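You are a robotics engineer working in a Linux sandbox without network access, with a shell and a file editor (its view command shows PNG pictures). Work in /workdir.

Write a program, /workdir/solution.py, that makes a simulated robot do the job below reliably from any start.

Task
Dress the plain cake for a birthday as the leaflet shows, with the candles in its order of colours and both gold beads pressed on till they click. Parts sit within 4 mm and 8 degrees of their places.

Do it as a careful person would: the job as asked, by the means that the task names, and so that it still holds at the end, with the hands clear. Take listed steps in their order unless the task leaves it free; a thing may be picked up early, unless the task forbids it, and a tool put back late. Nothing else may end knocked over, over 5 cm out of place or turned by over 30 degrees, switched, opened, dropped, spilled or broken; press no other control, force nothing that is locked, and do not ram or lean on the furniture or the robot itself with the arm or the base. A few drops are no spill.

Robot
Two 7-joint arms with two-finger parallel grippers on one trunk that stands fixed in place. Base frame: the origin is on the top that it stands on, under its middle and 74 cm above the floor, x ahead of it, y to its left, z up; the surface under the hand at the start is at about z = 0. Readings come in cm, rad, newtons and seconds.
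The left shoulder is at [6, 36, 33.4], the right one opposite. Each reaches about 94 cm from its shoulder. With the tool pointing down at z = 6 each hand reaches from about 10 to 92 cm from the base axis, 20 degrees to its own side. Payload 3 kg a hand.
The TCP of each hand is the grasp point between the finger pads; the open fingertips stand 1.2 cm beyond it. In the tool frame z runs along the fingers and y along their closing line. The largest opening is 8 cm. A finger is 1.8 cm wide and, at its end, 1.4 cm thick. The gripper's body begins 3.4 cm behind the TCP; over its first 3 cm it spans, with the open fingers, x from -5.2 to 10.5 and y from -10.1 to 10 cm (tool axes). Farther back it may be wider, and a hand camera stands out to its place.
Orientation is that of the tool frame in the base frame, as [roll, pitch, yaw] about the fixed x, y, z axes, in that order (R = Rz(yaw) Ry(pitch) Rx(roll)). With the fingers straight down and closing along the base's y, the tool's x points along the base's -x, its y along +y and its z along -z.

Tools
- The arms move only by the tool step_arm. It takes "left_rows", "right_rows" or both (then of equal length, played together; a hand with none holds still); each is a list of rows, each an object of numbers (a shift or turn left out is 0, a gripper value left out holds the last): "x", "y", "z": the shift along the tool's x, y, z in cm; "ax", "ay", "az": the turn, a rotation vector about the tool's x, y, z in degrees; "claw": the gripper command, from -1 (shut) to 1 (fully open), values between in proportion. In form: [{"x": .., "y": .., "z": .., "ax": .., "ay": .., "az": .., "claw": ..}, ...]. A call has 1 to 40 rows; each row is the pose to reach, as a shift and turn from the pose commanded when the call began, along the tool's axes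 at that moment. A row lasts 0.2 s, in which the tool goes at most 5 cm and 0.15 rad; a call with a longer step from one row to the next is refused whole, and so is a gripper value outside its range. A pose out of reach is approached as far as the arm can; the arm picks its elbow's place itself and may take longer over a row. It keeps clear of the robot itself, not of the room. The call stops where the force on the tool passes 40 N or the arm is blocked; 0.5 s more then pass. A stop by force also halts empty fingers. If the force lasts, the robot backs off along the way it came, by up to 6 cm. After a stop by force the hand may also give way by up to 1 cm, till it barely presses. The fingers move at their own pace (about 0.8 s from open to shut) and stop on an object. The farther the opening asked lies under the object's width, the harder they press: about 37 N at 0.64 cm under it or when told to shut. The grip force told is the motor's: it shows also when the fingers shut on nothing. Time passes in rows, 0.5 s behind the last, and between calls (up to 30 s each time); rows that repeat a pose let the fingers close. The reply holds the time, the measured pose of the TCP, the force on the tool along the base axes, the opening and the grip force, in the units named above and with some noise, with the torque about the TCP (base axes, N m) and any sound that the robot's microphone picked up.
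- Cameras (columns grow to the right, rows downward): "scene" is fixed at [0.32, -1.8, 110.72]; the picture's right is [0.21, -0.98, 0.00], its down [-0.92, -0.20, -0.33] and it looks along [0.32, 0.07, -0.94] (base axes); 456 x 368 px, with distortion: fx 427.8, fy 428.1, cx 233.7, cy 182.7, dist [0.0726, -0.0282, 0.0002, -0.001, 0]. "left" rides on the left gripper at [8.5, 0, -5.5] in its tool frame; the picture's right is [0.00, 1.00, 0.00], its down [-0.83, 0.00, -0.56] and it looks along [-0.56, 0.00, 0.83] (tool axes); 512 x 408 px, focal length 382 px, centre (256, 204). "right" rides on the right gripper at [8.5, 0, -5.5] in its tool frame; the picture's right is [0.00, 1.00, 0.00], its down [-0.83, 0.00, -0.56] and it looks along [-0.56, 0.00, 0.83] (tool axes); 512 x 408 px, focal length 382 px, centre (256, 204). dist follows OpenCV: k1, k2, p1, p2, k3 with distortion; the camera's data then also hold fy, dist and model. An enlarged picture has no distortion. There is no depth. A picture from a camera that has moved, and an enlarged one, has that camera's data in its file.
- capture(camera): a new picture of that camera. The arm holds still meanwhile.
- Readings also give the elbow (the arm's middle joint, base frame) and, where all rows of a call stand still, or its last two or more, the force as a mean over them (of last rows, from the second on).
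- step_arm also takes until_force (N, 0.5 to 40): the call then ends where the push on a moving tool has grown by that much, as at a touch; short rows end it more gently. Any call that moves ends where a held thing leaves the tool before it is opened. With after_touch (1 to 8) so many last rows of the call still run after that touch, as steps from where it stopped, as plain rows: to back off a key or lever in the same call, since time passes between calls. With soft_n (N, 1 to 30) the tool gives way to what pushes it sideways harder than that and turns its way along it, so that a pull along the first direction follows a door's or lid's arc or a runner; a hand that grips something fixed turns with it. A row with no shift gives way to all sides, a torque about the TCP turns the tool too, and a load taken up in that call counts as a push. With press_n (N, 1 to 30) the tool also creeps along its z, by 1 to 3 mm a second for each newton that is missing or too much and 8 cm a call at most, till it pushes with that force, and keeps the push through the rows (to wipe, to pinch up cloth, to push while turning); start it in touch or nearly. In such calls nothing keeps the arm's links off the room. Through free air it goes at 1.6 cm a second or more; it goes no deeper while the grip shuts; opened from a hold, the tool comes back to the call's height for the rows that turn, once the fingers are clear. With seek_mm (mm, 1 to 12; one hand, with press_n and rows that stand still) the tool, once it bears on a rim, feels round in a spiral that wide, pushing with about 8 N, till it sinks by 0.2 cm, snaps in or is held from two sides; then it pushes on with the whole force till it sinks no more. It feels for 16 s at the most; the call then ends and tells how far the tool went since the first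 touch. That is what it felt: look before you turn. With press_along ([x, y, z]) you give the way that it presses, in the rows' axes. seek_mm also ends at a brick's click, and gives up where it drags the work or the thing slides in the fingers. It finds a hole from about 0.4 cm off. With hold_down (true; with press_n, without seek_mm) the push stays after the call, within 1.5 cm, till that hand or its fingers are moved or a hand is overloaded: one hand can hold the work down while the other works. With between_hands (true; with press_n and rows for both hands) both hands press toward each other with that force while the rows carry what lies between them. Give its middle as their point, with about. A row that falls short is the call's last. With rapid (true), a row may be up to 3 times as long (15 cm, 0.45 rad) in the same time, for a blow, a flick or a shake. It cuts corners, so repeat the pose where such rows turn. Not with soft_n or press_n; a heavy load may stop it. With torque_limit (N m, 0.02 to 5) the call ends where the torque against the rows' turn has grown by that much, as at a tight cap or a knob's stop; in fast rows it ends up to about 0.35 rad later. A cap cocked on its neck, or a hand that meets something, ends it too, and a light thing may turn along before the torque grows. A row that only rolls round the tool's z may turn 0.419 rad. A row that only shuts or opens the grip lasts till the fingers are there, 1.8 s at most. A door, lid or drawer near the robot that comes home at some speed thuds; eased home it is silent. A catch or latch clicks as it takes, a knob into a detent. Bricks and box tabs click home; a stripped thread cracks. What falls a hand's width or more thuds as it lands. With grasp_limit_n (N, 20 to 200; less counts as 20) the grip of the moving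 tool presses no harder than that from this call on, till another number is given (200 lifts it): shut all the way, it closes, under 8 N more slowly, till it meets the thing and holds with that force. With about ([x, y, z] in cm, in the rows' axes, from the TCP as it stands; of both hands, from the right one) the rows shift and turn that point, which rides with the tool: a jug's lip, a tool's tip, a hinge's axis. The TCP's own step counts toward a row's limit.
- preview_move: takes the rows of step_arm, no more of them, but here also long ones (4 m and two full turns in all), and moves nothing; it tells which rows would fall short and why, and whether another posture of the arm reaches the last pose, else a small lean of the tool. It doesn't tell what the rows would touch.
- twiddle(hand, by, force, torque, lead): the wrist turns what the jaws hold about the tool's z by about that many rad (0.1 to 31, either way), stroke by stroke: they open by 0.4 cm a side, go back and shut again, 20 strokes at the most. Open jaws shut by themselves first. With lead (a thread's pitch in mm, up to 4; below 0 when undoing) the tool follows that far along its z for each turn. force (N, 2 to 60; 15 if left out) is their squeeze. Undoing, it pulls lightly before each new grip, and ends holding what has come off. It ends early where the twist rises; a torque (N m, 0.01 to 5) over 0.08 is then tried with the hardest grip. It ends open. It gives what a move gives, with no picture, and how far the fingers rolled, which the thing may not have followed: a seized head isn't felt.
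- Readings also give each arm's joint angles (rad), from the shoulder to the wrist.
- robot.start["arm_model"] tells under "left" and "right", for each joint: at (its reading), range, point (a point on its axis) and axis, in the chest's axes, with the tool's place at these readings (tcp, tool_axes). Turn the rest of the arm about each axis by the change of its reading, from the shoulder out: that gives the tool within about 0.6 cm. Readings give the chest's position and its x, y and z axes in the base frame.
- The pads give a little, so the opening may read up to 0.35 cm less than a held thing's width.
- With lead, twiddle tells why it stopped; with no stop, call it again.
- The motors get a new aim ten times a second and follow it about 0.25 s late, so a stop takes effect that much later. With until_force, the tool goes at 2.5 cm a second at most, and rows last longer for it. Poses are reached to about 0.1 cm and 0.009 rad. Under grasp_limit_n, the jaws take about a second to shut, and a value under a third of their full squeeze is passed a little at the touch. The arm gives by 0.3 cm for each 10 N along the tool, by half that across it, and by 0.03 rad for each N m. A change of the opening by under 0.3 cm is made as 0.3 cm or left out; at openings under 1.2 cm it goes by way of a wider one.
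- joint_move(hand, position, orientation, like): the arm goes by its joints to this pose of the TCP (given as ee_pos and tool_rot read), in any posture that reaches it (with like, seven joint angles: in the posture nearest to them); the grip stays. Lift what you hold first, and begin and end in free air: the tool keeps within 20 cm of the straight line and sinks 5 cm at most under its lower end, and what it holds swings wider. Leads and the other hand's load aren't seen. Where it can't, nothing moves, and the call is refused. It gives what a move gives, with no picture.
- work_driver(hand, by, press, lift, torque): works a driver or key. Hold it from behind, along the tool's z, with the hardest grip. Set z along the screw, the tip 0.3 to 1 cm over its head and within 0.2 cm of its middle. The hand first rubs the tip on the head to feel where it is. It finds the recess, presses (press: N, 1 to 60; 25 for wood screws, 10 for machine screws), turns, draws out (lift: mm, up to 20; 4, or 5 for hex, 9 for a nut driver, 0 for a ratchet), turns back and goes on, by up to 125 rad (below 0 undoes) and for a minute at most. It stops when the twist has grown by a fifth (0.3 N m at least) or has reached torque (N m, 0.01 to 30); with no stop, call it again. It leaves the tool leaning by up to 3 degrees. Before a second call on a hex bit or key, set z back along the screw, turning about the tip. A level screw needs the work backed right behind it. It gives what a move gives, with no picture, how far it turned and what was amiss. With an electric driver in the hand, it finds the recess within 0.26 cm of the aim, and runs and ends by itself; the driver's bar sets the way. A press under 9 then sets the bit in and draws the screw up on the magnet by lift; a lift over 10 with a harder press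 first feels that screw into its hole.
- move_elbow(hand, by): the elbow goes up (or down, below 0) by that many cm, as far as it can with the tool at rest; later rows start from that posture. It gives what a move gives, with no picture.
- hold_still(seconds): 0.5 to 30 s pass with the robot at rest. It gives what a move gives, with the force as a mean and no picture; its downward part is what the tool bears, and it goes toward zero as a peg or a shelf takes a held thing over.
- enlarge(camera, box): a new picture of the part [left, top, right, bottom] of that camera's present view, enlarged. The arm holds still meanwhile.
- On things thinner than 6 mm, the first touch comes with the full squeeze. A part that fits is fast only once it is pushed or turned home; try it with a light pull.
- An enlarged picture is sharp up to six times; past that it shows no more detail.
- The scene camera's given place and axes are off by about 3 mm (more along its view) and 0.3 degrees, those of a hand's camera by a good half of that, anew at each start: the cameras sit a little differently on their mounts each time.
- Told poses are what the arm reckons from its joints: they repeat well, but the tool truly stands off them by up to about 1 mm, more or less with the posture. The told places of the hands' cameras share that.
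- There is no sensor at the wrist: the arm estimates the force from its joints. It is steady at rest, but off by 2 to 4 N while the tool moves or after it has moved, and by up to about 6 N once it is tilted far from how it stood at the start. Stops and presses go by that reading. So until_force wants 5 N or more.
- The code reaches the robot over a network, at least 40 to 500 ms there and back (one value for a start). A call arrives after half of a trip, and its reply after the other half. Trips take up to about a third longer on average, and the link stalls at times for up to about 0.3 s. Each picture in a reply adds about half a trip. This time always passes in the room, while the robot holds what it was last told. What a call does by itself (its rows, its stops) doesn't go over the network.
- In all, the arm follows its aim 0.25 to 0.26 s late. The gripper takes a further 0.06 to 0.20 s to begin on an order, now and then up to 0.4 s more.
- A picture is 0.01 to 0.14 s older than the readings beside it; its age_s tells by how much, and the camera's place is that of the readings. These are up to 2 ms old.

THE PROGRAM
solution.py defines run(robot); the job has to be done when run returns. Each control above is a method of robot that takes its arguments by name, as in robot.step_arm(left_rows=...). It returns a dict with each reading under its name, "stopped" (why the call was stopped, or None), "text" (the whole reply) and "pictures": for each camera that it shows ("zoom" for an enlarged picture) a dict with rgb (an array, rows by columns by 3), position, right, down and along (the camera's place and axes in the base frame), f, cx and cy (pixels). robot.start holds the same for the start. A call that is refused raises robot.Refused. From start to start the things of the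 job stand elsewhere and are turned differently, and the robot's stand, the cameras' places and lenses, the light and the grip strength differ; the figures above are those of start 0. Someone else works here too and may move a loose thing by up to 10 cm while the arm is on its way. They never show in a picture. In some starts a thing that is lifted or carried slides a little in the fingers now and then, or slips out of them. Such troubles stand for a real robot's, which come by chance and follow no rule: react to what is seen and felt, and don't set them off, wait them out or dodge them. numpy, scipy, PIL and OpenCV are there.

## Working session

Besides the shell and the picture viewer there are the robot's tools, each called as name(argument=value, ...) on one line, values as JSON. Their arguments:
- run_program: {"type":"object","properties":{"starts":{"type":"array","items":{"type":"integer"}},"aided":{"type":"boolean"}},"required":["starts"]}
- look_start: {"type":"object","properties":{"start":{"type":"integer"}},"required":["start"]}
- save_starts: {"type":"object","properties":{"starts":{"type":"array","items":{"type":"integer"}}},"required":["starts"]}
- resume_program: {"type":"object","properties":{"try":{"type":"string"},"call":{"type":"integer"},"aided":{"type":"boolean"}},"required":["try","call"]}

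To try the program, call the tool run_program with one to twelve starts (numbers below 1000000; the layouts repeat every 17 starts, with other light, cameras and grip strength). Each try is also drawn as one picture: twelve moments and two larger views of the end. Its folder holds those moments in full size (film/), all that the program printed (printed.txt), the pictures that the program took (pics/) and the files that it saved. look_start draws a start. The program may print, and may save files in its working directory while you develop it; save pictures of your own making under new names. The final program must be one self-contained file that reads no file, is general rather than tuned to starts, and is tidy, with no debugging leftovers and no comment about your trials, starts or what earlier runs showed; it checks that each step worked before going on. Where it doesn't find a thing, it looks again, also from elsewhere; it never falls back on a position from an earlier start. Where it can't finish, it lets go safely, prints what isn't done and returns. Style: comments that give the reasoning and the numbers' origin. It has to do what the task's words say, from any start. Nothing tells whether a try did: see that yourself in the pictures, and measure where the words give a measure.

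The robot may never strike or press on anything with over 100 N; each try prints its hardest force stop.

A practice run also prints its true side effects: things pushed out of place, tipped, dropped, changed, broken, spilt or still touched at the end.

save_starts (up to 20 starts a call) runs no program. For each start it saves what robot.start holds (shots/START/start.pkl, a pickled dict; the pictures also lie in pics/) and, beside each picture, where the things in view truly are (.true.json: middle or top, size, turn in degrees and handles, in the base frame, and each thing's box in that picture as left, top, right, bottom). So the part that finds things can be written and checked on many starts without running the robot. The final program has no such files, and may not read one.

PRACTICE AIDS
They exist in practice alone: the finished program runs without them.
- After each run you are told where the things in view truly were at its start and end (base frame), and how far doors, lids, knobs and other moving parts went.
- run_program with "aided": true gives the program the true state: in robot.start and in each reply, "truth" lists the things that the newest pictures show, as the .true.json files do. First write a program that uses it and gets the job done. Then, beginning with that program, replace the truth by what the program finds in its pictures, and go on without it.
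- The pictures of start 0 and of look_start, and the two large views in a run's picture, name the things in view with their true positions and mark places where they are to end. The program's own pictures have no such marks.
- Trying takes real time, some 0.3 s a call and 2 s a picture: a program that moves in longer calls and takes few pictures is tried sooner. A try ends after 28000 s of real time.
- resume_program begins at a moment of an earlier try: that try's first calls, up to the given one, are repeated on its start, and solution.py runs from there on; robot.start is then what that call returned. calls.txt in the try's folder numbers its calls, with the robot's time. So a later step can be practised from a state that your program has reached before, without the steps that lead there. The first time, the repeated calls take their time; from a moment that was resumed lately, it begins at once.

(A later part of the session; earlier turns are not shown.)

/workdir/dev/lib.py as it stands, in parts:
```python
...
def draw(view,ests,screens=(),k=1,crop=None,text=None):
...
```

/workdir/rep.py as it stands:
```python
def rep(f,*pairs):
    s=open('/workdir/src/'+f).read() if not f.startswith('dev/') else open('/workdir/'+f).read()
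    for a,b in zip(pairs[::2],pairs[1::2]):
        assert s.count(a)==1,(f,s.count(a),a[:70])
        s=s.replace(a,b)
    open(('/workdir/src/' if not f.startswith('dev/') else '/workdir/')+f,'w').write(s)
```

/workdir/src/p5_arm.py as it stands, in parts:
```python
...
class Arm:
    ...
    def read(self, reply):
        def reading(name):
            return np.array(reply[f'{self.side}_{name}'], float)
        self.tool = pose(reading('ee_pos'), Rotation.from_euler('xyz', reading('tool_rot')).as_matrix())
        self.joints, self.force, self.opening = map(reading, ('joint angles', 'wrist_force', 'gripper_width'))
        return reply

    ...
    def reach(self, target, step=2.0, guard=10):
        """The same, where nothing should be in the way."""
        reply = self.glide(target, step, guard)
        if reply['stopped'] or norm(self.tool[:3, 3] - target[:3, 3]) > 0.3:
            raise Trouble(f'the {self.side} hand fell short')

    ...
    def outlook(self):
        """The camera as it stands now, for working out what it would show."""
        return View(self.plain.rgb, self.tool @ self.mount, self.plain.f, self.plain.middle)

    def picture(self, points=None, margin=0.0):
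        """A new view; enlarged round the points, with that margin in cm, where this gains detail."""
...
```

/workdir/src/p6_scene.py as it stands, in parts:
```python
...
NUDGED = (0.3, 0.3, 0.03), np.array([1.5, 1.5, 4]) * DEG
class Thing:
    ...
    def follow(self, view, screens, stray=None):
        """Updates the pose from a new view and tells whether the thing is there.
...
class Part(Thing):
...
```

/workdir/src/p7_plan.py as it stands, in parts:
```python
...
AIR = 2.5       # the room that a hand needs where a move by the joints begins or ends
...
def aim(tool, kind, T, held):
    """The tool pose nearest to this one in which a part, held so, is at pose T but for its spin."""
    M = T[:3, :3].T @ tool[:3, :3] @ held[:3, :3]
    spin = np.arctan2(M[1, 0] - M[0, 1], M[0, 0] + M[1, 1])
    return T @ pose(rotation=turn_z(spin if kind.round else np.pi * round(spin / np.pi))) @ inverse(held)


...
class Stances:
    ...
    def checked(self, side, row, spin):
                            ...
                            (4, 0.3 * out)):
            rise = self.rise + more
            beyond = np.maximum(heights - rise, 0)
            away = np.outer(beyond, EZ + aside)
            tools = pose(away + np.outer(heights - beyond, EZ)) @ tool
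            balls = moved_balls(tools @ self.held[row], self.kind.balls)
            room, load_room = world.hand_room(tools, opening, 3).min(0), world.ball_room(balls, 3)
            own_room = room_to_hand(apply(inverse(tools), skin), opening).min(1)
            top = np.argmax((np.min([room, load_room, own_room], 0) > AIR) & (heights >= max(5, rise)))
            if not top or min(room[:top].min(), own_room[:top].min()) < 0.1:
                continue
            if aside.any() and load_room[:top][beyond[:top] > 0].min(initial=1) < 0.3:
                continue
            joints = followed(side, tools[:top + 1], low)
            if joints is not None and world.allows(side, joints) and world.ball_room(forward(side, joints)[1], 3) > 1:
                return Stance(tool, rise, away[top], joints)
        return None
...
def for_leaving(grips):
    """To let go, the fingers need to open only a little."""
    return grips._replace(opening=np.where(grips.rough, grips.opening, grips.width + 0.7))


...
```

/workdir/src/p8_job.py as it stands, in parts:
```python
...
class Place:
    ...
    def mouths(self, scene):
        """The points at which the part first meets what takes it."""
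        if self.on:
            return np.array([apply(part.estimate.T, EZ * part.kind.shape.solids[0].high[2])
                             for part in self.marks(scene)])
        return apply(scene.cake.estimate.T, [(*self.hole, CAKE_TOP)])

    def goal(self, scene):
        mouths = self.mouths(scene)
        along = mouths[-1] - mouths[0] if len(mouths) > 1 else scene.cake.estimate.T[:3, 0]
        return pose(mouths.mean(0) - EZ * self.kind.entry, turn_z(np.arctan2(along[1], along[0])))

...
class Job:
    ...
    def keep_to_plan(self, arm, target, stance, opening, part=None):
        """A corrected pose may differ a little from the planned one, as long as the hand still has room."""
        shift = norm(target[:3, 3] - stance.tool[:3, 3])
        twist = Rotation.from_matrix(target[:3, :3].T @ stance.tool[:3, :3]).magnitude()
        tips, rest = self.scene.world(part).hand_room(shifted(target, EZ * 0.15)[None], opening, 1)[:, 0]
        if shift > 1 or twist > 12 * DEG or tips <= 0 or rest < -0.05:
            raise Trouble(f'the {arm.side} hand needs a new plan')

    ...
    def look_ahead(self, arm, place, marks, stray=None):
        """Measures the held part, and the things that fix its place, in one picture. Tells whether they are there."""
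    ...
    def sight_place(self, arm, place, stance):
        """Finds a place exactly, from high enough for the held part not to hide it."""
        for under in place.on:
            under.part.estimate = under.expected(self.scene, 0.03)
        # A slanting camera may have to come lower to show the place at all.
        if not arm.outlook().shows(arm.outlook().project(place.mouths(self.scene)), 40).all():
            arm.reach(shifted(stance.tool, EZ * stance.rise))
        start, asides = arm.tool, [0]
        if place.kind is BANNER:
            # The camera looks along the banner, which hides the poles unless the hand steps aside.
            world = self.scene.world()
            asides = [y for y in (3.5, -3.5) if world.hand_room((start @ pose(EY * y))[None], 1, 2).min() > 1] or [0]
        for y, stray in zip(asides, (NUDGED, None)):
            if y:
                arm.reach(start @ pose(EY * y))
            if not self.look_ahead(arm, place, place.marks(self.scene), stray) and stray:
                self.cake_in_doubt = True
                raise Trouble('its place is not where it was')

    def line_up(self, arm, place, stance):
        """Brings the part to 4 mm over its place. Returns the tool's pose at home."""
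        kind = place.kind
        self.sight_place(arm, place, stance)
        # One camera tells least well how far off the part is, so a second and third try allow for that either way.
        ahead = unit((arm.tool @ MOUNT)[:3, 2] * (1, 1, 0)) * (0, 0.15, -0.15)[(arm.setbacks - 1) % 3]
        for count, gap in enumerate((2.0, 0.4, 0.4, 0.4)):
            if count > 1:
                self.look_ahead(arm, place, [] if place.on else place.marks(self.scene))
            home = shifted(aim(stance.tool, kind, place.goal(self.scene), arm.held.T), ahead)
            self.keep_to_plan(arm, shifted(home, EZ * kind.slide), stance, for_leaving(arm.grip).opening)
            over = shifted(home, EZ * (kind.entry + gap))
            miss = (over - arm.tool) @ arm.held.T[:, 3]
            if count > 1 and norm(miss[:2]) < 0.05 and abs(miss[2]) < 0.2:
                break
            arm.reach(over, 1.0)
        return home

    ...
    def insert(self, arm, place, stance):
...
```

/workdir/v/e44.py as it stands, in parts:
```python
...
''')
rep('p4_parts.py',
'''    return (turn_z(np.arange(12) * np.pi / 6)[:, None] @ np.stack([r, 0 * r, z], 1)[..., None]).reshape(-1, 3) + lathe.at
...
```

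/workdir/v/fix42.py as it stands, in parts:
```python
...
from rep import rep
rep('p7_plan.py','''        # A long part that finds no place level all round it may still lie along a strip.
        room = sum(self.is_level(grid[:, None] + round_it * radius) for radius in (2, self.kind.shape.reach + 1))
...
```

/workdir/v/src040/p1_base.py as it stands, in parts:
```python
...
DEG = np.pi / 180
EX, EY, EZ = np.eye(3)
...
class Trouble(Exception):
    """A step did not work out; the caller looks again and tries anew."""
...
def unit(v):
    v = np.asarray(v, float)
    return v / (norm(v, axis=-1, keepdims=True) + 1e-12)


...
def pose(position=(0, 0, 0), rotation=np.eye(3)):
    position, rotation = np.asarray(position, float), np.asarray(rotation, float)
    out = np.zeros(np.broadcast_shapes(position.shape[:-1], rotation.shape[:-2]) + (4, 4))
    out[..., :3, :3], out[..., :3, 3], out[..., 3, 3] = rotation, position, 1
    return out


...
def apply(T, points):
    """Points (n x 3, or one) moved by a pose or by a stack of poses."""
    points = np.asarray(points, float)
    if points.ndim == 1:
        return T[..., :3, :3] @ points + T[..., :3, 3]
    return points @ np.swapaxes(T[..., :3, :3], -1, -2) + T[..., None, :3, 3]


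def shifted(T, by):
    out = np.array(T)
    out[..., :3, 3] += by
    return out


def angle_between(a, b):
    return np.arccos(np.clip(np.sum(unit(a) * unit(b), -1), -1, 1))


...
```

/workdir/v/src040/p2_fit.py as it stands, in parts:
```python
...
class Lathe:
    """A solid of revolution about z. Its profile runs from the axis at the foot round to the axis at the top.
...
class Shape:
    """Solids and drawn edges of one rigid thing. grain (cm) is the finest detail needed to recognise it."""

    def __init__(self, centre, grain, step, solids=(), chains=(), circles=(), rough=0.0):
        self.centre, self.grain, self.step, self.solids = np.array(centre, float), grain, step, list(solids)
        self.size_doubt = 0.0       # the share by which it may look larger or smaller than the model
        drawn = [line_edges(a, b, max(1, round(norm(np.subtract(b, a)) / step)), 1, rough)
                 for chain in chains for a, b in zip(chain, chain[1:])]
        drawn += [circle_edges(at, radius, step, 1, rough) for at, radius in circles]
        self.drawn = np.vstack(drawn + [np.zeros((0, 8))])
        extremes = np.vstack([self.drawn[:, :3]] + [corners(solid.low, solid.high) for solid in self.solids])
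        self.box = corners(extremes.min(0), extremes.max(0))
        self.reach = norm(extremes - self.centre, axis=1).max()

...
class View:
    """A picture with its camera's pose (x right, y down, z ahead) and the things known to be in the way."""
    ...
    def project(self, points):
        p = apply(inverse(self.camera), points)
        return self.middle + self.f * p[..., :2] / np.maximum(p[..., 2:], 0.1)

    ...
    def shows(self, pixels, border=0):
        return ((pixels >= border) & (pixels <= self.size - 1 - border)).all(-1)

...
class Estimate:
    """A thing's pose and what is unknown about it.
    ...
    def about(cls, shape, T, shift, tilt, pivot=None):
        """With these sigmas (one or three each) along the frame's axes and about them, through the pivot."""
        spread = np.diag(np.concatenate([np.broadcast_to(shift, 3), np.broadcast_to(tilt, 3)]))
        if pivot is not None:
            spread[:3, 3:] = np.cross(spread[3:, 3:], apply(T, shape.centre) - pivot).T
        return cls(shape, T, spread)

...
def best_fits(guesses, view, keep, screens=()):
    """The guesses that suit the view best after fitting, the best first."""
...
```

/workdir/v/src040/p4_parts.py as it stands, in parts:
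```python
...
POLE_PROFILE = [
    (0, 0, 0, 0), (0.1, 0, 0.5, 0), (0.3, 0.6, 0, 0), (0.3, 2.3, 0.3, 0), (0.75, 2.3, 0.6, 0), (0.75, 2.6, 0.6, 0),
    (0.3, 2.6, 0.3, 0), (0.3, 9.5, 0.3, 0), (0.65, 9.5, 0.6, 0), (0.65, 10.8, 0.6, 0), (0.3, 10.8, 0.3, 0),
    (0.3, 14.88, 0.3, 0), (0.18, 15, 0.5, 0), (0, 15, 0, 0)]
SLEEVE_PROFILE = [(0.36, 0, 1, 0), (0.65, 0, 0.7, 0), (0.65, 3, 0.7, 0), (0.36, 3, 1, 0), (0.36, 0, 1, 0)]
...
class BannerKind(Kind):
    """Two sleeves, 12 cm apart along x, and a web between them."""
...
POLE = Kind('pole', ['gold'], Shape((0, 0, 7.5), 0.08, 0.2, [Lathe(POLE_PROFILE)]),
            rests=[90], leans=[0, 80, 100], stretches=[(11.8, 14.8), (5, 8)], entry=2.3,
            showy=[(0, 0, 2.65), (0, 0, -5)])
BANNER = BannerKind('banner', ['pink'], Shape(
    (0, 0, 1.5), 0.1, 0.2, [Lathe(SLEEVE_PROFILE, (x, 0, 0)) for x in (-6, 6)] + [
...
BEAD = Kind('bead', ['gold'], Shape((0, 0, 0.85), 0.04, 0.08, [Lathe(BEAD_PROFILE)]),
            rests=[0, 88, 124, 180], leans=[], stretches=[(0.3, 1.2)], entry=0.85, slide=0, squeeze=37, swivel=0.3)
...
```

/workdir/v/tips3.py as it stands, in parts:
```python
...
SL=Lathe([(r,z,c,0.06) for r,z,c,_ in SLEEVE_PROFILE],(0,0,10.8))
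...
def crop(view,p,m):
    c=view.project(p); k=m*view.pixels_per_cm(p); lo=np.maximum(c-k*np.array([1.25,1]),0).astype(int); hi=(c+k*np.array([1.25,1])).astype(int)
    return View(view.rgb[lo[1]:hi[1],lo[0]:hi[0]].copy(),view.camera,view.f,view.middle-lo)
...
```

```bash
cd /workdir && time python3 v/tips4.py; cat v/a207.py | head -60; cat src/p1_base.py | head -60
```

```text
0 8 tan 0.40 tip ahead 0.02+-0.03  side sd 0.04 | whole ahead 0.04+-0.04 dz -0.01
0 3 tan 0.99 tip ahead 0.06+-0.03  side sd 0.07 | whole ahead 0.09+-0.03 dz 0.00
0 8 tan 1.37 tip ahead 0.01+-0.07  side sd 0.07 | whole ahead 0.16+-0.05 dz 0.01
0 3 tan 2.41 tip ahead 0.23+-0.02  side sd 0.04 | whole ahead 0.34+-0.03 dz 0.00
1 5 tan 0.28 tip ahead -0.09+-0.10  side sd 0.10 | whole ahead -0.09+-0.10 dz -0.01
1 14 tan 0.75 tip ahead -0.03+-0.10  side sd 0.06 | whole ahead 0.04+-0.11 dz -0.00
1 1 tan 1.16 tip ahead 0.14+-0.00  side sd 0.00 | whole ahead -0.05+-0.00 dz 0.01
import sys; sys.path.insert(0,'/workdir/dev')
from lib import *
P='/workdir/runs/040_start207/pics/'
class R: pass
def mkarm(side,names):
    a=Arm.__new__(Arm); a.side=side; a.mount,a.finger_views=MOUNT,[]; a.opening=8; a.part=None
    for n in names:
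        v=a.view_of(loadpic(P+n+'.png')); a.plain=v; a.calibrate(v); print(n,len(a.finger_views),(inverse(MOUNT)@a.mount)[:3,3])
    return a
a=mkarm('left',['000_left','029_left','045_left','049_left'])
a.opening=2.8
for n in ('198_zoom','200_zoom'):
    v=a.view_of(loadpic(P+n+'.png')); print(n,a.tool[:3,3],a.tool[:3,2])
    c=v.on_level(v.size/2,0.85)
    e=best_fits([Estimate.about(BEAD.shape,pose(c-EZ*.85),(0.5,0.5,0.02),(.01,.01,.01))],v,1)[0]
    print('  bead',e.centre,e.support,'in tool',apply(inverse(a.tool),e.centre))
a.opening=1.62
ims=[]
for n in ('210_zoom','213_zoom','215_zoom','252_zoom','255_zoom'):
    v=a.view_of(loadpic(P+n+'.png')); print(n,a.tool[:3,3],a.tool[:3,2])
    fits=[]
    for ang in range(-90,91,15):
        R0=a.tool[:3,:3]@turn_y(ang*DEG)@a.tool[:3,:3].T
        c=apply(a.tool,np.array([0,0,0.4]))
        g=Estimate.about(BEAD.shape,pose(c-R0@BEAD.shape.centre,R0),0.4,2*DEG)
        g=Estimate.about(BEAD.shape,inverse(a.tool)@g.T,(0.3,0.03,0.3),(0.5*DEG,5*DEG,.5*DEG)).moved(a.tool)
        f=best_fits([g],v,1)[0]; fits.append((f.evidence,ang,f))
    fits.sort(key=lambda t:-t[0])
    for ev,ang,f in fits[:4]: print('   ',ang,round(ev,2),round(f.support,2),apply(inverse(a.tool),f.centre),f.centre,f.T[:3,2])
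    ims.append(draw(v,fits[0][2],k=1.2))
cv2.imwrite('/tmp/m.png',np.hstack(ims[:3]))
"""Dresses the cake as the leaflet shows: two poles, the banner, two beads, five holders and five candles.

The hands' cameras find each thing by fitting a model of its edges to their pictures. For each part a planner picks
an arm and a grip that leave the hand room both where the part lies and where it belongs; a part that lies awkwardly
goes by way of the other hand, or is laid down anew. The part is measured in the fingers just before it goes in and
is looked at once it sits. After every step the next one is chosen afresh, so a part that has been moved, has slid or
has been dropped is simply looked for and taken again.
"""
import contextlib
import functools
import itertools
import re
import warnings
from typing import NamedTuple

import cv2
import numpy as np
from scipy.optimize import linear_sum_assignment
from scipy.spatial.transform import Rotation

# ---------------------------------------------------------------- geometry
# Lengths are in cm, angles in rad unless written with DEG. A pose is a 4 x 4 matrix.

DEG = np.pi / 180
EX, EY, EZ = np.eye(3)
norm = np.linalg.norm


class Trouble(Exception):
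    """A step did not work out; the caller looks again and tries anew."""


class Blocked(Trouble):
    """An arm could not get to, or past, a posture."""

    def __init__(self, side, joints):
        super().__init__(f'the {side} arm cannot get there')
        self.side, self.joints = side, joints


# A picture with nothing in it to fit may also make the arithmetic fail; that too only calls for another look.
TROUBLES = (Trouble, ValueError, IndexError, cv2.error)


def unit(v):
    v = np.asarray(v, float)
    return v / (norm(v, axis=-1, keepdims=True) + 1e-12)


def turn(vector):
    return Rotation.from_rotvec(vector).as_matrix()


def turn_z(angle):
    c, s, o = np.cos(angle), np.sin(angle), np.zeros(np.shape(angle))
    return np.stack([c, -s, o, s, c, o, o, o, o + 1], -1).reshape(np.shape(angle) + (3, 3))


def turn_y(angle):
    c, s, o = np.cos(angle), np.sin(angle), np.zeros(np.shape(angle))
real	0m5.813s
user	0m5.432s
sys	0m0.194s
```

```bash
cd /workdir && cat runs/03[68]_*/printed.txt runs/040_*/printed.txt | grep -v "^$" | sed 's/holder [0-9]/holder/; s/\(red\|blue\|green\|yellow\|purple\) candle/candle/; s/\(left\|right\) //g' | sort | uniq -c | sort -rn | head -50
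```

```text
     45 bead on the pole: the hand fell short
     28 The cake is dressed.
     26 holder: there is no way to take the holder
     20 bead on the pole: there is no way to take the bead
     11 pole: it cannot be found
      9 bead on the pole: the bead has moved
      8 bead on the pole: the bead is no longer where it was
      7 holder: the holder is no longer where it was
      6 bead on the pole: it did not go in
      5 pole: there is no way on with this grip
      5 pole: the pole is not to be seen in the hand
      5 candle: the arm has no free way
      5 bead on the pole: there is no way on with this grip
      4 holder: the holder has moved
      4 banner: the banner is no longer where it was
      3 holder: it did not go in
      3 candle: it is not seen to sit right
      3 candle: it did not go in
      3 Not done: bead on the pole
      2 pole: the pole is no longer where it was
      2 pole: the hand needs a new plan
      2 pole: it did not go in
      2 holder: it cannot be found
      2 candle: the hand needs a new plan
      2 bead on the pole: the bead is not to be seen in the hand
      2 bead on the pole: its place is not where it was
      1 solution.py:1952: UserWarning: Gimbal lock detected. Setting third angle to zero since it is not possible to uniquely determine all angles.
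      1 pole: the pole slipped out of the hand
      1 holder: the hand fell short
      1 holder: the arm has no free way
      1 holder: its place is not where it was
      1 holder: it is not seen to sit right
      1 candle: the candle slipped out of the hand
      1 bead on the pole: the hand needs a new plan
      1 banner: there is no way to take the banner
      1 Not done: pole, banner, bead on the pole, bead on the pole
      1   arm.swing(stop)
```

```bash
cd /workdir && cat v/b207.py | head -50; cat v/c207.py | head -60; git status 2>/dev/null | head -3; diff <(cat v/src040/p8_job.py) src/p8_job.py | head -5
```

```text
import sys; sys.path.insert(0,'/workdir/dev')
from lib import *
P='/workdir/runs/040_start207/pics/'
def mkarm(side,names):
    a=Arm.__new__(Arm); a.side=side; a.mount,a.finger_views=MOUNT,[]; a.opening=8; a.part=None
    for n in names:
        v=a.view_of(loadpic(P+n+'.png')); a.plain=v; a.calibrate(v)
    return a
a=mkarm('left',['000_left','029_left','045_left','049_left'])
a.opening=1.62
ims=[]
for n in ('210_zoom','213_zoom','215_zoom','252_zoom','255_zoom','287_zoom','292_zoom','328_zoom','361_zoom'):
    v=a.view_of(loadpic(P+n+'.png'))
    ban=pose((40.25,8.35,16.0),turn_z(np.arctan2(-12,2.0)))
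    out=[]
    for dy in (-0.3,0,0.3):
        T=pose((39.25,14.3+dy,5.2))
        g=Estimate.about(POLE.shape,T,(0.15,0.15,0.03),(1*DEG,1*DEG,0),pivot=T[:3,3]+EZ*2.3)
        f=best_fits([g],v,1,[(BANNER.shape,ban),(BEAD.shape,pose(apply(a.tool,EZ*.93)-EZ*.85))])[0]
        out.append((f.evidence,apply(f.T,EZ*15),f.support,f))
    print(n,v.eye,[(round(e,2),p,round(s,2)) for e,p,s,_ in out])
    ims.append(draw(v,max(out,key=lambda t:t[0])[3],[(BANNER.shape,ban)],k=1.2))
cv2.imwrite('/tmp/m.png',np.vstack([np.hstack(ims[:3]),np.hstack(ims[3:6])]))
import sys; sys.path.insert(0,'/workdir/dev')
from lib import *
P='/workdir/runs/040_start207/pics/'
def mkarm(side,names):
    a=Arm.__new__(Arm); a.side=side; a.mount,a.finger_views=MOUNT,[]; a.opening=8; a.part=None
    for n in names:
        v=a.view_of(loadpic(P+n+'.png')); a.plain=v; a.calibrate(v)
    return a
a=mkarm('left',['000_left','029_left','045_left','049_left'])
a.opening=1.62
ims=[]
ban=pose((39.2,14.3,16.0),turn_z(np.arctan2(-12,-0.3)))@pose(EX*6)
for n in ('210_zoom','287_zoom','292_zoom'):
    v=a.view_of(loadpic(P+n+'.png'))
    for dy in (-0.2,-0.1,0,0.1,0.2):
        T=pose((39.25,14.3+dy,5.2)) if n=='210_zoom' else pose((39.05,14.4+dy,5.2))
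        g=Estimate.about(POLE.shape,T,(0.08,0.08,0.03),(.5*DEG,.5*DEG,0),pivot=T[:3,3]+EZ*2.3)
        f=best_fits([g],v,1,[(BANNER.shape,ban)])[0]
        print(n,dy,apply(f.T,EZ*15),round(f.support,2),round(f.evidence,2),round(f.exposed,1))
        im=draw(v,f,[(BANNER.shape,ban)],k=4); c=(v.project(T[:3,3]*(1,1,0)+EZ*19.8)*4).astype(int)
        im=np.pad(im,((200,200),(200,200),(0,0))); ims.append(im[c[1]:c[1]+400,c[0]+50:c[0]+350])
cv2.imwrite('/tmp/m.png',np.vstack([np.hstack(ims[i:i+5]) for i in (0,5,10)]))
220,222d219
<         # From above, a holder has much the outline of a bead. A banner is too thin to show its colour, but unique.
<         inside = apply(fit.T, 0.7 * kind.skin + 0.3 * kind.shape.centre)
<         coloured = nearest_colour(tint_at(view, inside), (*kind.colours, 'white', 'wood', 'teal')) == colour
225c222,223
```

```bash
cd /workdir && grep -l "force" v/*.py | xargs ls -t | head -5; ls -t v/*.py | head -12; grep -h "press_bead" runs/03[68]_*/log.txt | sed 's/  */ /g' | cut -d' ' -f5- | head -50 | tr '\n' ';'
```

```text
v/fix41.py
v/press.py
v/final040.py
v/e44.py
v/k3.py
v/tips5.py
v/tips4.py
v/tips3.py
v/tips2.py
v/tips.py
v/c207.py
v/t41.py
v/a200.py
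v/fix42.py
v/fix41.py
v/press.py
v/b207.py
press_bead -> (True, np.float64(-0.07965416504044498));press_bead -> (True, np.float64(-0.02295314486368838));press_bead -> (True, np.float64(-0.10630916124142686));press_bead -> (True, np.float64(-0.1313148412077787));press_bead -> (True, np.float64(-0.057593247384460255));press_bead -> (True, np.float64(0.06271496348150407));press_bead -> (True, np.float64(-0.026095067673988837));press_bead -> (True, np.float64(-0.03374460554291403));press_bead -> (True, np.float64(-0.38362981430456244));press_bead -> (True, np.float64(-0.20854012053253257));press_bead -> (True, np.float64(-0.06863684502967615));press_bead -> (True, np.float64(-0.014719582227886718));press_bead -> (True, np.float64(-0.13520312283544555));press_bead -> (True, np.float64(-0.07525521159689674));press_bead -> (True, np.float64(-0.23628163626935006));press_bead -> (True, np.float64(-0.3406701147236575));press_bead -> (True, np.float64(-0.22309126566409532));press_bead -> (True, np.float64(-0.03402308904010454));press_bead -> (True, np.float64(-0.009408238599082352));press_bead -> (True, np.float64(-0.25282587443533444));press_bead -> (True, np.float64(-0.05928481093404514));press_bead -> (True, np.float64(-0.09246208459205008));press_bead -> (True, np.float64(-0.0917475937128458));press_bead -> (True, np.float64(0.0502962525992956));press_bead -> (True, np.float64(-0.07266230123211415));press_bead -> (True, np.float64(-0.049232298077001246));press_bead -> (True, np.float64(-0.11432274266534748));press_bead -> (True, np.float64(0.019914399861100662));press_bead -> (True, np.float64(0.022928900157591414));press_bead -> (True, np.float64(0.016953611990341955));press_bead -> (True, np.float64(-0.04599133608612149));press_bead -> (True, np.float64(-0.07911998786844165));press_bead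 -> (True, np.float64(-0.12072007106717919));press_bead -> (True, np.float64(-0.2526719891401896));press_bead -> (True, np.float64(-0.10202000517655208));press_bead -> (True, np.float64(-0.17805157842311203));press_bead -> (True, np.float64(-0.004279360947510469));press_bead -> (True, np.float64(0.014614233892725537));
```

```bash
cd /workdir && cat v/press.py v/tips5.py; python3 v/press.py | cut -c1-200 | head -24
```

```text
import sys,glob,pickle,re,numpy as np
for d in sorted(glob.glob('runs/03[2468]_*')):
    try: L=open(d+'/log.txt').read().split('\n'); rec=pickle.load(open(d+'/rec.pkl','rb'))
    except Exception as e: continue
    for i,l in enumerate(L):
        if 'press_bead ->' in l:
            n=int(l.split()[0])
            j=i
            while 'see_load' not in L[j]: j-=1
            n0=int(L[j].split()[0])
            k=j
            while ' insert ' not in L[k]: k-=1
            side='left' if 'left' in L[k] else 'right'
            prof=[(r[2][side+'_ee_pos'][2],r[2][side+'_wrist_force'][2]) for r in rec[n0-1:n+1] if r[0]=='step_arm' and not isinstance(r[2],str)]
            z0,f0=prof[0]
            print(d[5:],'ok' if 'True' in l else 'FAIL',re.sub(' +',' ',L[j].split('->')[1])[5:75],'|',' '.join('%.2f:%.0f'%(z0-z,f-f0) for z,f in prof[1:]))
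exec(open('v/tips3.py').read().split('rows=[]')[0])
V=[]
for c in C:
    if c['place'][:2]=='ba':
        view=View(cv2.imread(c['file'])[:,:,::-1].copy(),c['camera'],c['f'],c['middle']); V.append((view,c))
V=V[::2][:11]+V[1::2][:11]
def score(c0=9.5,c1=10.8,cr=.65,f0=2.3,f1=2.6,fr=.75,top=15,ch=0.0):
    prof=[(0,0,0,0),(0.1,0,.5,0),(.3,.6,0,0),(.3,f0,.3,0),(fr,f0,.6,0),(fr,f1,.6,0),(.3,f1,.3,0),(.3,c0,.3,0),(cr,c0,.6,0),(cr,c1,.6,0),(.3,c1,.3,0),(.3,top-.12,.3,0),(.18,top,.5,0),(0,top,0,0)]
    S=Shape((0,0,7.5),.08,.2,[Lathe(prof)]); out=[]
    for v,c in V:
        T=pose((*c['prior'][:2],5.2)); f=best_fits([Estimate.about(S,T,(0.1,0.1,0.07),np.array([.6,.6,.3])*DEG,pivot=T[:3,3]+EZ*2.3)],v,1,[(CAKE_BULK,pose((*c['prior'][:2],0)))])[0]
        ahead=unit((f.centre-v.eye)*(1,1,0)); out.append((f.support,(apply(f.T,EZ*15)-T[:3,3])@ahead))
    return np.mean(out,0)
print('base',score())
for k,vs in dict(c0=(9.4,9.6,9.7),c1=(10.7,10.9,11.),cr=(.6,.7),f1=(2.5,2.7),top=(14.8,14.9,15.1)).items():
    print(k,[(v,score(**{k:v}).round(3).tolist()) for v in vs])
032_start10 ok  s0.79 d[0.04 0.01 0.05] a0.2 err [ 0.02 -0.07 0.15] t1 | 0.22:-1 0.51:-0 0.74:0 0.88:-1 0.99:-1 1.10:-0 1.28:4 1.33:3 1.41:4 1.53:3 1.62:3 1.74:5 1.78:6 1.84:8 1.88:9 1.93:11 1.45:25 1
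032_start10 ok  s0.65 d[ 0.01 0. -0.02] a0.4 err [-0.01 0.06 -0.05] t0 | 0.22:1 0.46:1 0.71:1 0.81:1 0.95:2 1.08:1 1.16:-0 1.20:2 1.28:3 1.39:4 1.50:4 1.63:3 1.70:3 1.55:13 1.30:4
032_start11 ok  s0.67 d[ 0.01 0. -0.01] a0.3 err [0.02 0.03 0. ] t0 | 0.33:1 0.52:2 0.78:1 0.90:1 0.99:1 1.10:2 1.21:4 1.29:5 1.44:3 1.49:3 1.63:4 1.72:5 1.77:6 1.86:8 1.92:9 1.95:10 1.48:24 1.33:5
032_start13 ok  s0.76 d[-0.02 0.01 -0.06] a0.2 err [-0.11 -0.15 0.19] t1 | 0.18:0 0.39:5 0.56:1 0.88:1 0.98:1 1.10:1 1.17:3 1.29:3 1.42:2 1.51:3 1.60:4 1.63:9 1.56:10
032_start13 ok  s0.65 d[ 0.01 -0. -0.07] a0.2 err [0.03 0.04 0.03] t0 | 0.00:0 0.23:0 0.47:-0 0.81:-0 0.90:1 1.03:1 1.17:0 1.24:0 1.26:2 1.35:2 1.50:4 1.62:3 1.71:3 1.78:3 1.85:4 1.93:6 1.98:8 1.60:22
032_start14 ok  s0.68 d[0. 0. 0.] a0.2 err [-0.01 0.03 0.03] t0 | -0.01:-0 0.22:0 0.41:-0 0.66:0 0.83:-0 0.91:0 1.07:1 1.11:2 1.17:3 1.32:5 1.40:5 1.57:2 1.65:3 1.72:4 1.33:17 1.22:2
032_start14 ok  s0.80 d[ 0.16 -0.01 -0.21] a0.1 err [0.05 0.04 0.16] t0 | 0.26:0 0.47:0 0.71:-1 0.99:-1 1.10:-1 1.15:2 1.31:2 1.41:3 1.55:2 1.59:3 1.67:4 1.77:5 1.84:7 1.88:7 1.50:25 1.37:4
032_start16 ok  s0.81 d[-0.01 0.01 0.02] a0.2 err [0.03 0. 0.15] t1 | 0.28:1 0.53:1 0.78:1 0.95:2 1.03:2 1.15:3 1.23:6 1.33:6 1.53:5 1.58:6 1.65:6 1.74:8 1.81:10 1.86:11 1.67:21 1.64:8
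032_start16 ok  s0.42 d[ 0.01 -0.01 0.09] a3.3 err [-0.02 -0.06 -0.21] t4 | -0.08:-2 0.18:-1 0.40:-2 0.55:-1 0.86:-1 1.02:-0 1.13:-1 1.24:-0 1.34:1 1.47:1 1.58:2 1.67:2 1.77:1 1.86:3 1.93:4 2.10:3 2.1
032_start2 ok  s0.61 d[-0.03 0.01 -0.04] a0.2 err [0.02 0.08 0.02] t2 | 0.20:0 0.48:1 0.68:1 0.82:2 0.94:2 1.02:1 1.10:3 1.20:3 1.31:4 1.40:4 1.50:4 1.62:5 1.69:6 1.76:7 1.38:18 1.25:2
032_start2 ok  s0.67 d[-0. -0. -0.02] a0.6 err [-0.02 0.02 0.1 ] t1 | 0.00:1 0.20:1 0.47:3 0.74:2 0.84:2 0.98:4 1.08:5 1.18:5 1.29:5 1.38:6 1.25:16 1.18:6
032_start4 ok  s0.61 d[-0. 0.01 -0.03] a0.3 err [ 0.07 -0.07 0.06] t0 | 0.19:1 0.47:1 0.73:1 0.84:0 0.92:0 1.09:1 1.13:3 1.24:3 1.31:4 1.42:3 1.55:3 1.64:4 1.72:6 1.78:7 1.83:9 1.90:11 1.43:24 1.28:4
032_start9 ok  s0.65 d[0.05 0.02 0.09] a0.2 err [ 0.13 -0.03 0.06] t0 | 0.28:0 0.48:0 0.81:-0 0.90:0 0.99:1 1.15:2 1.24:1 1.31:2 1.44:2 1.50:4 1.66:3 1.72:3 1.83:5 1.93:6 1.98:7 2.02:8 2.07:10 2.19:10
032_start9 ok  s0.75 d[ 0. 0. -0.05] a0.1 err [ 0.05 -0.08 -0.1 ] t0 | 0.26:-0 0.51:1 0.77:0 0.93:0 1.04:-1 1.14:-0 1.24:-0 1.37:-0 1.38:3 1.49:4 1.60:4 1.60:10 1.52:3
036_start10 ok  s0.78 d[ 0.01 0.01 -0.01] a0.1 err [ 0.02 -0.07 0.1 ] t0 | 0.05:-0 0.36:1 0.62:-0 0.83:0 0.93:-1 1.00:0 1.17:1 1.19:4 1.32:3 1.43:5 1.53:2 1.64:3 1.68:4 1.78:6 1.86:8 1.88:9 1.92:11 1.
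036_start10 ok  s0.68 d[ 0. -0. -0.04] a0.3 err [-0.05 0.04 -0.08] t0 | -0.11:1 0.16:2 0.40:1 0.68:2 0.80:1 0.91:1 1.01:2 1.15:2 1.17:4 1.29:4 1.41:4 1.46:4 1.36:10 1.28:4
036_start11 ok  s0.63 d[-0.03 0.01 -0.07] a0.2 err ? | 0.27:1 0.47:0 0.72:-1 0.86:0 0.96:1 1.09:1 1.18:1 1.23:2 1.31:2 1.45:2 1.59:3 1.70:3 1.76:4 1.83:6 1.87:8 1.91:9 1.95:11 1.52:24 1.34:4
036_start11 ok  s0.68 d[-0.04 0.01 -0.04] a0.7 err [-0.05 -0.07 -0.04] t1 | 0.22:1 0.45:3 0.75:-1 0.87:-1 0.96:-1 1.13:0 1.21:-0 1.32:2 1.43:2 1.56:3 1.68:2 1.73:3 1.47:20 1.34:8
036_start14 ok  s0.69 d[-0.03 0.01 -0.05] a0.2 err [-0.02 -0.07 0.08] t4 | 0.22:-0 0.49:0 0.79:0 0.87:-1 0.99:1 1.08:0 1.15:2 1.22:5 1.34:2 1.29:4
036_start14 ok  s0.47 d[-0.03 0.01 -0. ] a0.5 err [-0.04 0.02 0.16] t1 | 0.29:0 0.50:1 0.76:-0 0.87:0 0.96:0 1.11:1 1.13:3 1.24:4 1.39:6 1.54:4 1.65:5 1.70:6 1.82:8 1.86:9 1.89:10 1.44:29 1.26:7
036_start15 ok  s0.79 d[0.03 0.01 0.03] a0.1 err [-0.08 0. 0.15] t0 | 0.25:0 0.53:0 0.78:0 0.90:0 1.04:0 1.15:-0 1.18:3 1.28:4 1.38:6 1.50:5 1.64:3 1.74:5 1.43:23 1.30:11
036_start15 ok  s0.68 d[0.02 0.01 0.02] a0.3 err [-0.05 -0.08 0.09] t0 | -0.04:0 0.24:-0 0.47:-0 0.71:-1 0.80:-0 0.92:-0 1.13:0 1.14:2 1.20:3 1.31:2 1.39:4 1.55:3 1.62:4 1.35:13 1.24:1
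036_start16 ok  s0.68 d[0.02 0.01 0.04] a0.5 err [ 0.01 -0.1 0.1 ] t1 | 0.20:-0 0.45:-0 0.69:0 0.80:0 0.91:0 1.07:0 1.14:1 1.23:2 1.38:4 1.52:3 1.60:3 1.70:5 1.75:6 1.80:7 1.89:10 1.66:23 1.59:5
036_start16 ok  s0.48 d[-0.03 0. -0.07] a0.2 err [-0.03 -0. -0.13] t0 | 0.11:-0 0.34:-0 0.63:-0 0.90:-0 1.01:-0 1.10:0 1.23:1 1.33:0 1.38:4 1.51:2 1.66:3 1.75:3 1.87:4 1.93:5 1.97:5 1.68:18 1.56:4
```

```bash
cd /workdir && cat > v/fix43.py <<'EOF'
import sys; sys.path.insert(0,'/workdir')
from rep import rep
rep('p4_parts.py','''(0.3, 2.6, 0.3, 0), (0.3, 9.5, 0.3, 0), (0.65, 9.5, 0.6, 0),''','''(0.3, 2.6, 0.3, 0), (0.3, 9.6, 0.3, 0), (0.65, 9.6, 0.6, 0),''')
rep('p4_parts.py','''BANNER = BannerKind(''','''# A pole as a bead meets it: its end stands out of the banner's sleeve, which has 0.6 mm of play round it.
POLE_END = Shape((0, 0, 14.5), 0.06, 0.06, [
    Lathe(POLE_PROFILE), Lathe([(*row[:3], 0.06) for row in SLEEVE_PROFILE], (0, 0, 10.8))])
BANNER = BannerKind(''')
rep('p8_job.py','''        if not arm.outlook().shows(arm.outlook().project(place.mouths(self.scene)), 40).all():
            arm.reach(shifted(stance.tool, EZ * stance.rise))
''','''        if not arm.outlook().shows(arm.outlook().project(place.mouths(self.scene)), 40).all():
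            self.look_ahead(arm, place, [])
            arm.reach(shifted(self.home(arm, place, stance), EZ * (place.kind.entry + 2)))
''')
rep('p8_job.py','''                raise Trouble('its place is not where it was')

''','''                raise Trouble('its place is not where it was')
        if place.kind is BEAD:
            self.sight_end(arm, place.on[0].part)

    def sight_end(self, arm, pole):
        """Measures a pole's end by itself: a fit of the whole pole, seen from above, may put it 3 mm too far off."""
        guess = Estimate.about(POLE_END, pole.estimate.T, (0.16, 0.16, 0.04), 0)
        fit = best_fits([guess], arm.picture([guess.centre], 1.6), 1, [(BEAD.shape, arm.tool @ arm.held.T)])[0]
        if fit.support > 0.45 and fit.exposed > 2:
            pole.estimate.T = fit.T

    def home(self, arm, place, stance):
        """The tool's pose in which the part, as it now sits in the fingers, is in its place."""
        home = aim(stance.tool, place.kind, place.goal(self.scene), arm.held.T)
        self.keep_to_plan(arm, shifted(home, EZ * place.kind.slide), stance, for_leaving(arm.grip).opening)
        return home

''')
rep('p8_job.py','''        kind = place.kind
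        self.sight_place(arm, place, stance)
''','''        self.sight_place(arm, place, stance)
''')
rep('p8_job.py','''            home = shifted(aim(stance.tool, kind, place.goal(self.scene), arm.held.T), ahead)
            self.keep_to_plan(arm, shifted(home, EZ * kind.slide), stance, for_leaving(arm.grip).opening)
            over = shifted(home, EZ * (kind.entry + gap))
''','''            home = shifted(self.home(arm, place, stance), ahead)
            over = shifted(home, EZ * (place.kind.entry + gap))
''')
rep('p7_plan.py','''(heights >= max(5, rise)))''','''(heights >= max(5, rise + 1.5)))''')
EOF
python3 v/fix43.py && python3 build.py dev && grep -n "POLE_END" src/*.py
```

```text
2656 lines
src/p4_parts.py:249:POLE_END = Shape((0, 0, 14.5), 0.06, 0.06, [
src/p8_job.py:424:        guess = Estimate.about(POLE_END, pole.estimate.T, (0.16, 0.16, 0.04), 0)
```

```bash
cd /workdir && cat > v/fix44.py <<'EOF'
import sys; sys.path.insert(0,'/workdir')
from rep import rep
rep('p8_job.py','''            arm.reach(shifted(self.home(arm, place, stance), EZ * (place.kind.entry + 2)))
''','''            arm.reach(shifted(self.home(arm, place, stance), EZ * (place.kind.slide + stance.rise)))
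''')
rep('p7_plan.py','''            top = np.argmax((np.min([room, load_room, own_room], 0) > AIR) & (heights >= max(5, rise + 1.5)))
''','''            # The top is high enough also for a part that has slid a few cm down between the pads.
            top = np.argmax((np.min([room, load_room, own_room], 0) > AIR) & (heights >= max(5, rise, self.rise + 1.5)))
''')
EOF
python3 v/fix44.py; cat > v/tips6.py <<'EOF'
exec(open('v/tips3.py').read().split('rows=[]')[0])
X=[];ims=[]
for c in C:
    if c['place'][:2]!='be': continue
    view=View(cv2.imread(c['file'])[:,:,::-1].copy(),c['camera'],c['f'],c['middle'])
    T=pose((*c['prior'][:2],5.2)); top=apply(T,EZ*15); sl=angle_between(view.eye-top,EZ)
    scr=[(Shape((0,0,12),1,1,[SL]),T)]
    p=Part(POLE,'gold',Estimate.about(POLE.shape,T,(0.08,0.08,0.03),np.array([.5,.5,.3])*DEG,pivot=T[:3,3]+EZ*2.3)); p.follow(view,scr,NUDGED)
    g=Estimate.about(POLE_END,p.estimate.T,(0.16,0.16,0.04),0)
    v=crop(view,g.centre,1.6); f=best_fits([g],v,1)[0]
    ahead=unit((top-view.eye)*(1,1,0)); d=apply(f.T,EZ*15)-apply(p.estimate.T,EZ*15)
    X.append((sl/DEG,f.support,f.exposed,d@ahead,np.cross(ahead,d)[2],d[2],p.estimate.support))
    ims.append((abs(d@ahead),cv2.resize(draw(v,f,[],k=280/v.size[1],text='%s %.2f s%.2f'%(c['run'][4:],d@ahead,f.support)),(300,240))))
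X=np.array(X); print(len(X)); print(np.percentile(X,[0,10,50,90,100],axis=0).round(2))
ims.sort(key=lambda t:-t[0]); ims=[i[1] for i in ims[:15]]
cv2.imwrite('/tmp/m.png',np.vstack([np.hstack(ims[i:i+5]) for i in (0,5,10)]))
EOF
python3 v/tips6.py
```

```text
48
[[  8.25   0.32   3.11  -0.17  -0.08  -0.17   0.  ]
 [  9.95   0.56   4.18  -0.12  -0.01  -0.01   0.45]
 [ 36.99   0.72   9.41  -0.03  -0.     0.     0.62]
 [118.7    0.8   15.26   0.13   0.01   0.01   0.73]
 [135.12   0.84  16.16   0.39   0.33   0.04   0.92]]
```

View /tmp/m.png

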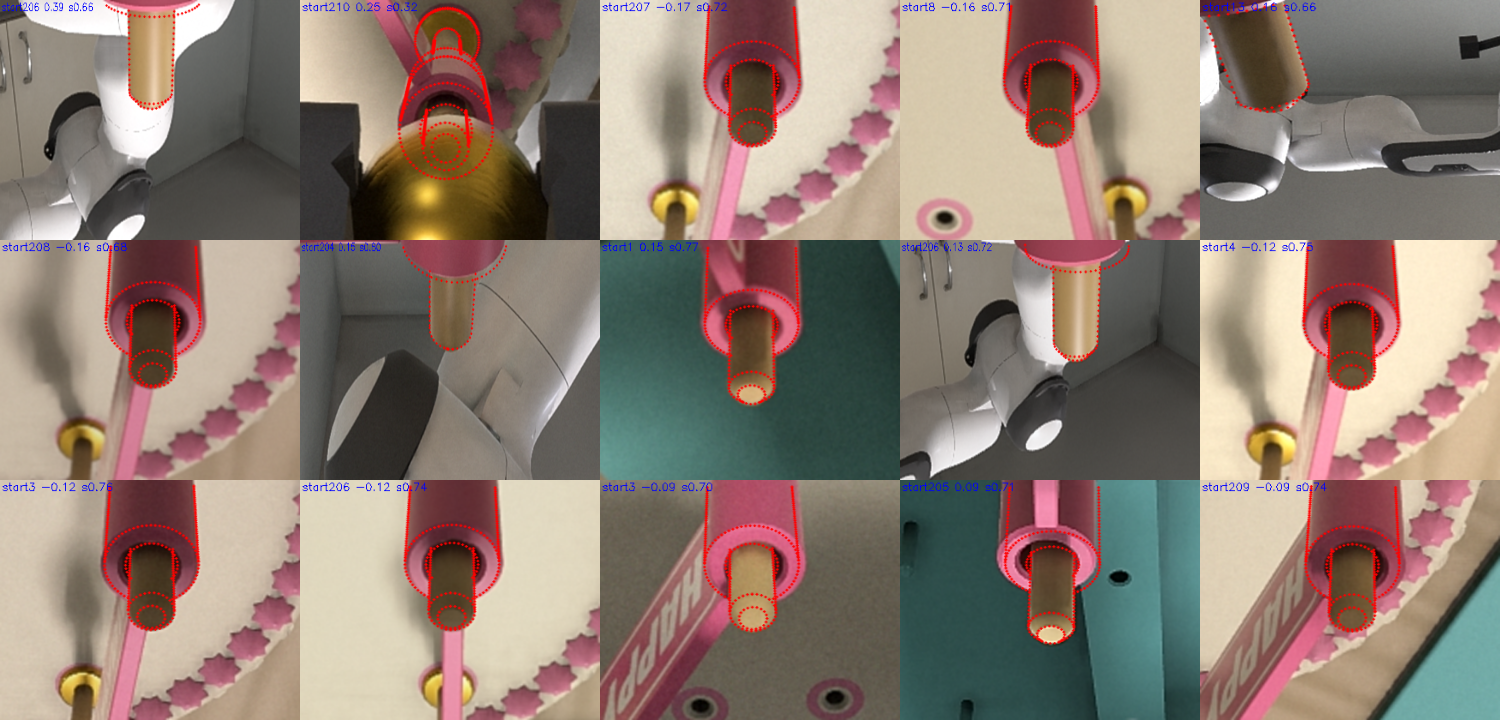

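```bash
cd /workdir && cat > v/fix45.py <<'EOF'
import sys; sys.path.insert(0,'/workdir')
from rep import rep
rep('p2_fit.py','''circles=(), rough=0.0):''','''circles=(), rough=0.0, size_doubt=0.0):''')
rep('p2_fit.py','''        self.size_doubt = 0.0       # the share''','''        self.size_doubt = size_doubt    # the share''')
rep('p4_parts.py','''POLE_END = Shape((0, 0, 14.5), 0.06, 0.06, [
    Lathe(POLE_PROFILE), Lathe([(*row[:3], 0.06) for row in SLEEVE_PROFILE], (0, 0, 10.8))])''','''POLE_END = Shape((0, 0, 14.5), 0.06, 0.06, size_doubt=0.04, solids=[
    Lathe(POLE_PROFILE), Lathe([(*row[:3], 0.06) for row in SLEEVE_PROFILE], (0, 0, 10.8))])''')
EOF
python3 v/fix45.py; sed -i 's/^X=np.array(X); print/X=np.array(X); print(X[X[:,0]>65].round(2)); print/' v/tips6.py; python3 v/tips6.py
```

```text
[[133.49   0.84   3.66  -0.02   0.03   0.     0.78]
 [121.68   0.7    3.24   0.07   0.     0.01   0.67]
 [121.97   0.77   3.93  -0.09  -0.05   0.01   0.  ]
 [135.12   0.8    3.52   0.1    0.01  -0.     0.92]
 [121.16   0.82   4.11   0.29   0.33  -0.05   0.47]
 [117.65   0.81   3.84   0.56  -0.01  -0.1    0.55]]
48
[[  8.25   0.35   3.24  -0.18  -0.09  -0.1    0.  ]
 [  9.95   0.57   4.06  -0.12  -0.01  -0.01   0.45]
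 [ 36.99   0.73   9.38  -0.04  -0.    -0.     0.62]
 [118.7    0.81  15.24   0.08   0.01   0.     0.73]
 [135.12   0.84  16.22   0.56   0.33   0.01   0.92]]
```

```bash
cd /workdir && cat v/tips2.py; cat > v/tips7.py <<'EOF'
exec(open('v/tips3.py').read().split('rows=[]')[0])
ims=[]
for c in C:
    if c['place'][:2]!='be': continue
    view=View(cv2.imread(c['file'])[:,:,::-1].copy(),c['camera'],c['f'],c['middle'])
    T=pose((*c['prior'][:2],5.2)); top=apply(T,EZ*15); sl=angle_between(view.eye-top,EZ)
    if sl<65*DEG: continue
    scr=[(Shape((0,0,12),1,1,[SL]),T)]
    p=Part(POLE,'gold',Estimate.about(POLE.shape,T,(0.08,0.08,0.03),np.array([.5,.5,.3])*DEG,pivot=T[:3,3]+EZ*2.3)); p.follow(view,scr,NUDGED)
    g=Estimate.about(POLE_END,p.estimate.T,(0.16,0.16,0.04),0)
    v=crop(view,g.centre,1.6); f=best_fits([g],v,1)[0]
    print(c['run'],c['file'][-14:],view.eye,top,apply(p.estimate.T,EZ*15),apply(f.T,EZ*15))
    ims.append(np.vstack([cv2.resize(draw(view,e,s,k=1,text=c['run']),(300,240)) for e,s in ((p.estimate,scr),(f,[]))]))
cv2.imwrite('/tmp/m.png',np.hstack(ims))
EOF
python3 v/tips7.py
```

```text
import sys,re; sys.path.insert(0,'/workdir/dev')
from lib import *
C=pickle.load(open('data/tips.pkl','rb'))
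# add the bead presses of the final runs
for d in sorted(glob.glob('runs/040_*')):
    calls=[l.split()[3] for l in open(d+'/calls.txt')]
    files=sorted([f for f in glob.glob(d+'/pics/*.png') if not os.path.basename(f).startswith('000')],key=lambda f:int(os.path.basename(f).split('_')[0]))
    pc=[i for i,c in enumerate(calls) if c in('capture','enlarge')]
    if len(pc)!=len(files): print(d,len(pc),len(files)); continue
    F=dict(zip(pc,files)); s=''.join(c[0] for c in calls); arms={}
    for side in SHOULDER:
        a=Arm.__new__(Arm); a.side=side; a.mount,a.finger_views=MOUNT,[]; a.opening=8; a.part=None
        for f in [d+'/pics/000_%s.png'%side]+[f for f in files[:30] if f.endswith(side+'.png')][:4]: a.calibrate(a.view_of(loadpic(f)))
        arms[side]=a
    for m in re.finditer('jhes+e(se)*s{11,}',s):
        f=F[m.start()+2]; 
        for side,a in arms.items():
            a.opening=1.6; view=a.view_of(loadpic(f)); t=a.tool.copy()
            if not 24<t[2,3]<30: continue
            # which arm: the one whose calibration suits the fingers is unknown here, so take the nearer mount by the bead's sideways place
            last=F[max(i for i in pc if i<m.end())]; a.view_of(loadpic(last)); c=apply(a.tool,EZ*0.6)
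            C.append(dict(run=d[5:],n=m.start()+3,place='bead '+side,file=f,camera=view.camera,f=view.f,middle=view.middle,tool=t,centre=np.array([c[0],c[1],12.7]),prior=np.array([c[0],c[1],12.7]))); break
pickle.dump(C,open('data/tips2.pkl','wb')); print(len(C))
038_start0 s/414_zoom.png [27.913 -3.999 16.141] [27.91  0.28 20.2 ] [27.908  0.32  20.211] [27.878  0.301 20.215]
038_start13 s/295_zoom.png [41.713  9.239 17.417] [39.38  5.38 20.2 ] [39.345  5.297 20.196] [39.308  5.234 20.202]
040_start203 s/347_zoom.png [42.917 19.561 15.991] [40.124 13.423 20.2  ] [40.124 13.423 20.2  ] [40.111 13.528 20.214]
040_start204 s/353_zoom.png [28.184 -4.17  16.021] [27.844 -0.022 20.2  ] [27.822  0.159 20.182] [27.804  0.257 20.181]
040_start206 s/277_zoom.png [ 43.022 -12.563  16.545] [39.321 -7.781 20.2  ] [39.277 -7.806 20.173] [38.842 -7.774 20.121]
040_start206 s/324_zoom.png [ 43.194 -12.844  16.851] [39.043 -7.983 20.2  ] [39.03  -7.923 20.279] [38.669 -7.49  20.177]
```

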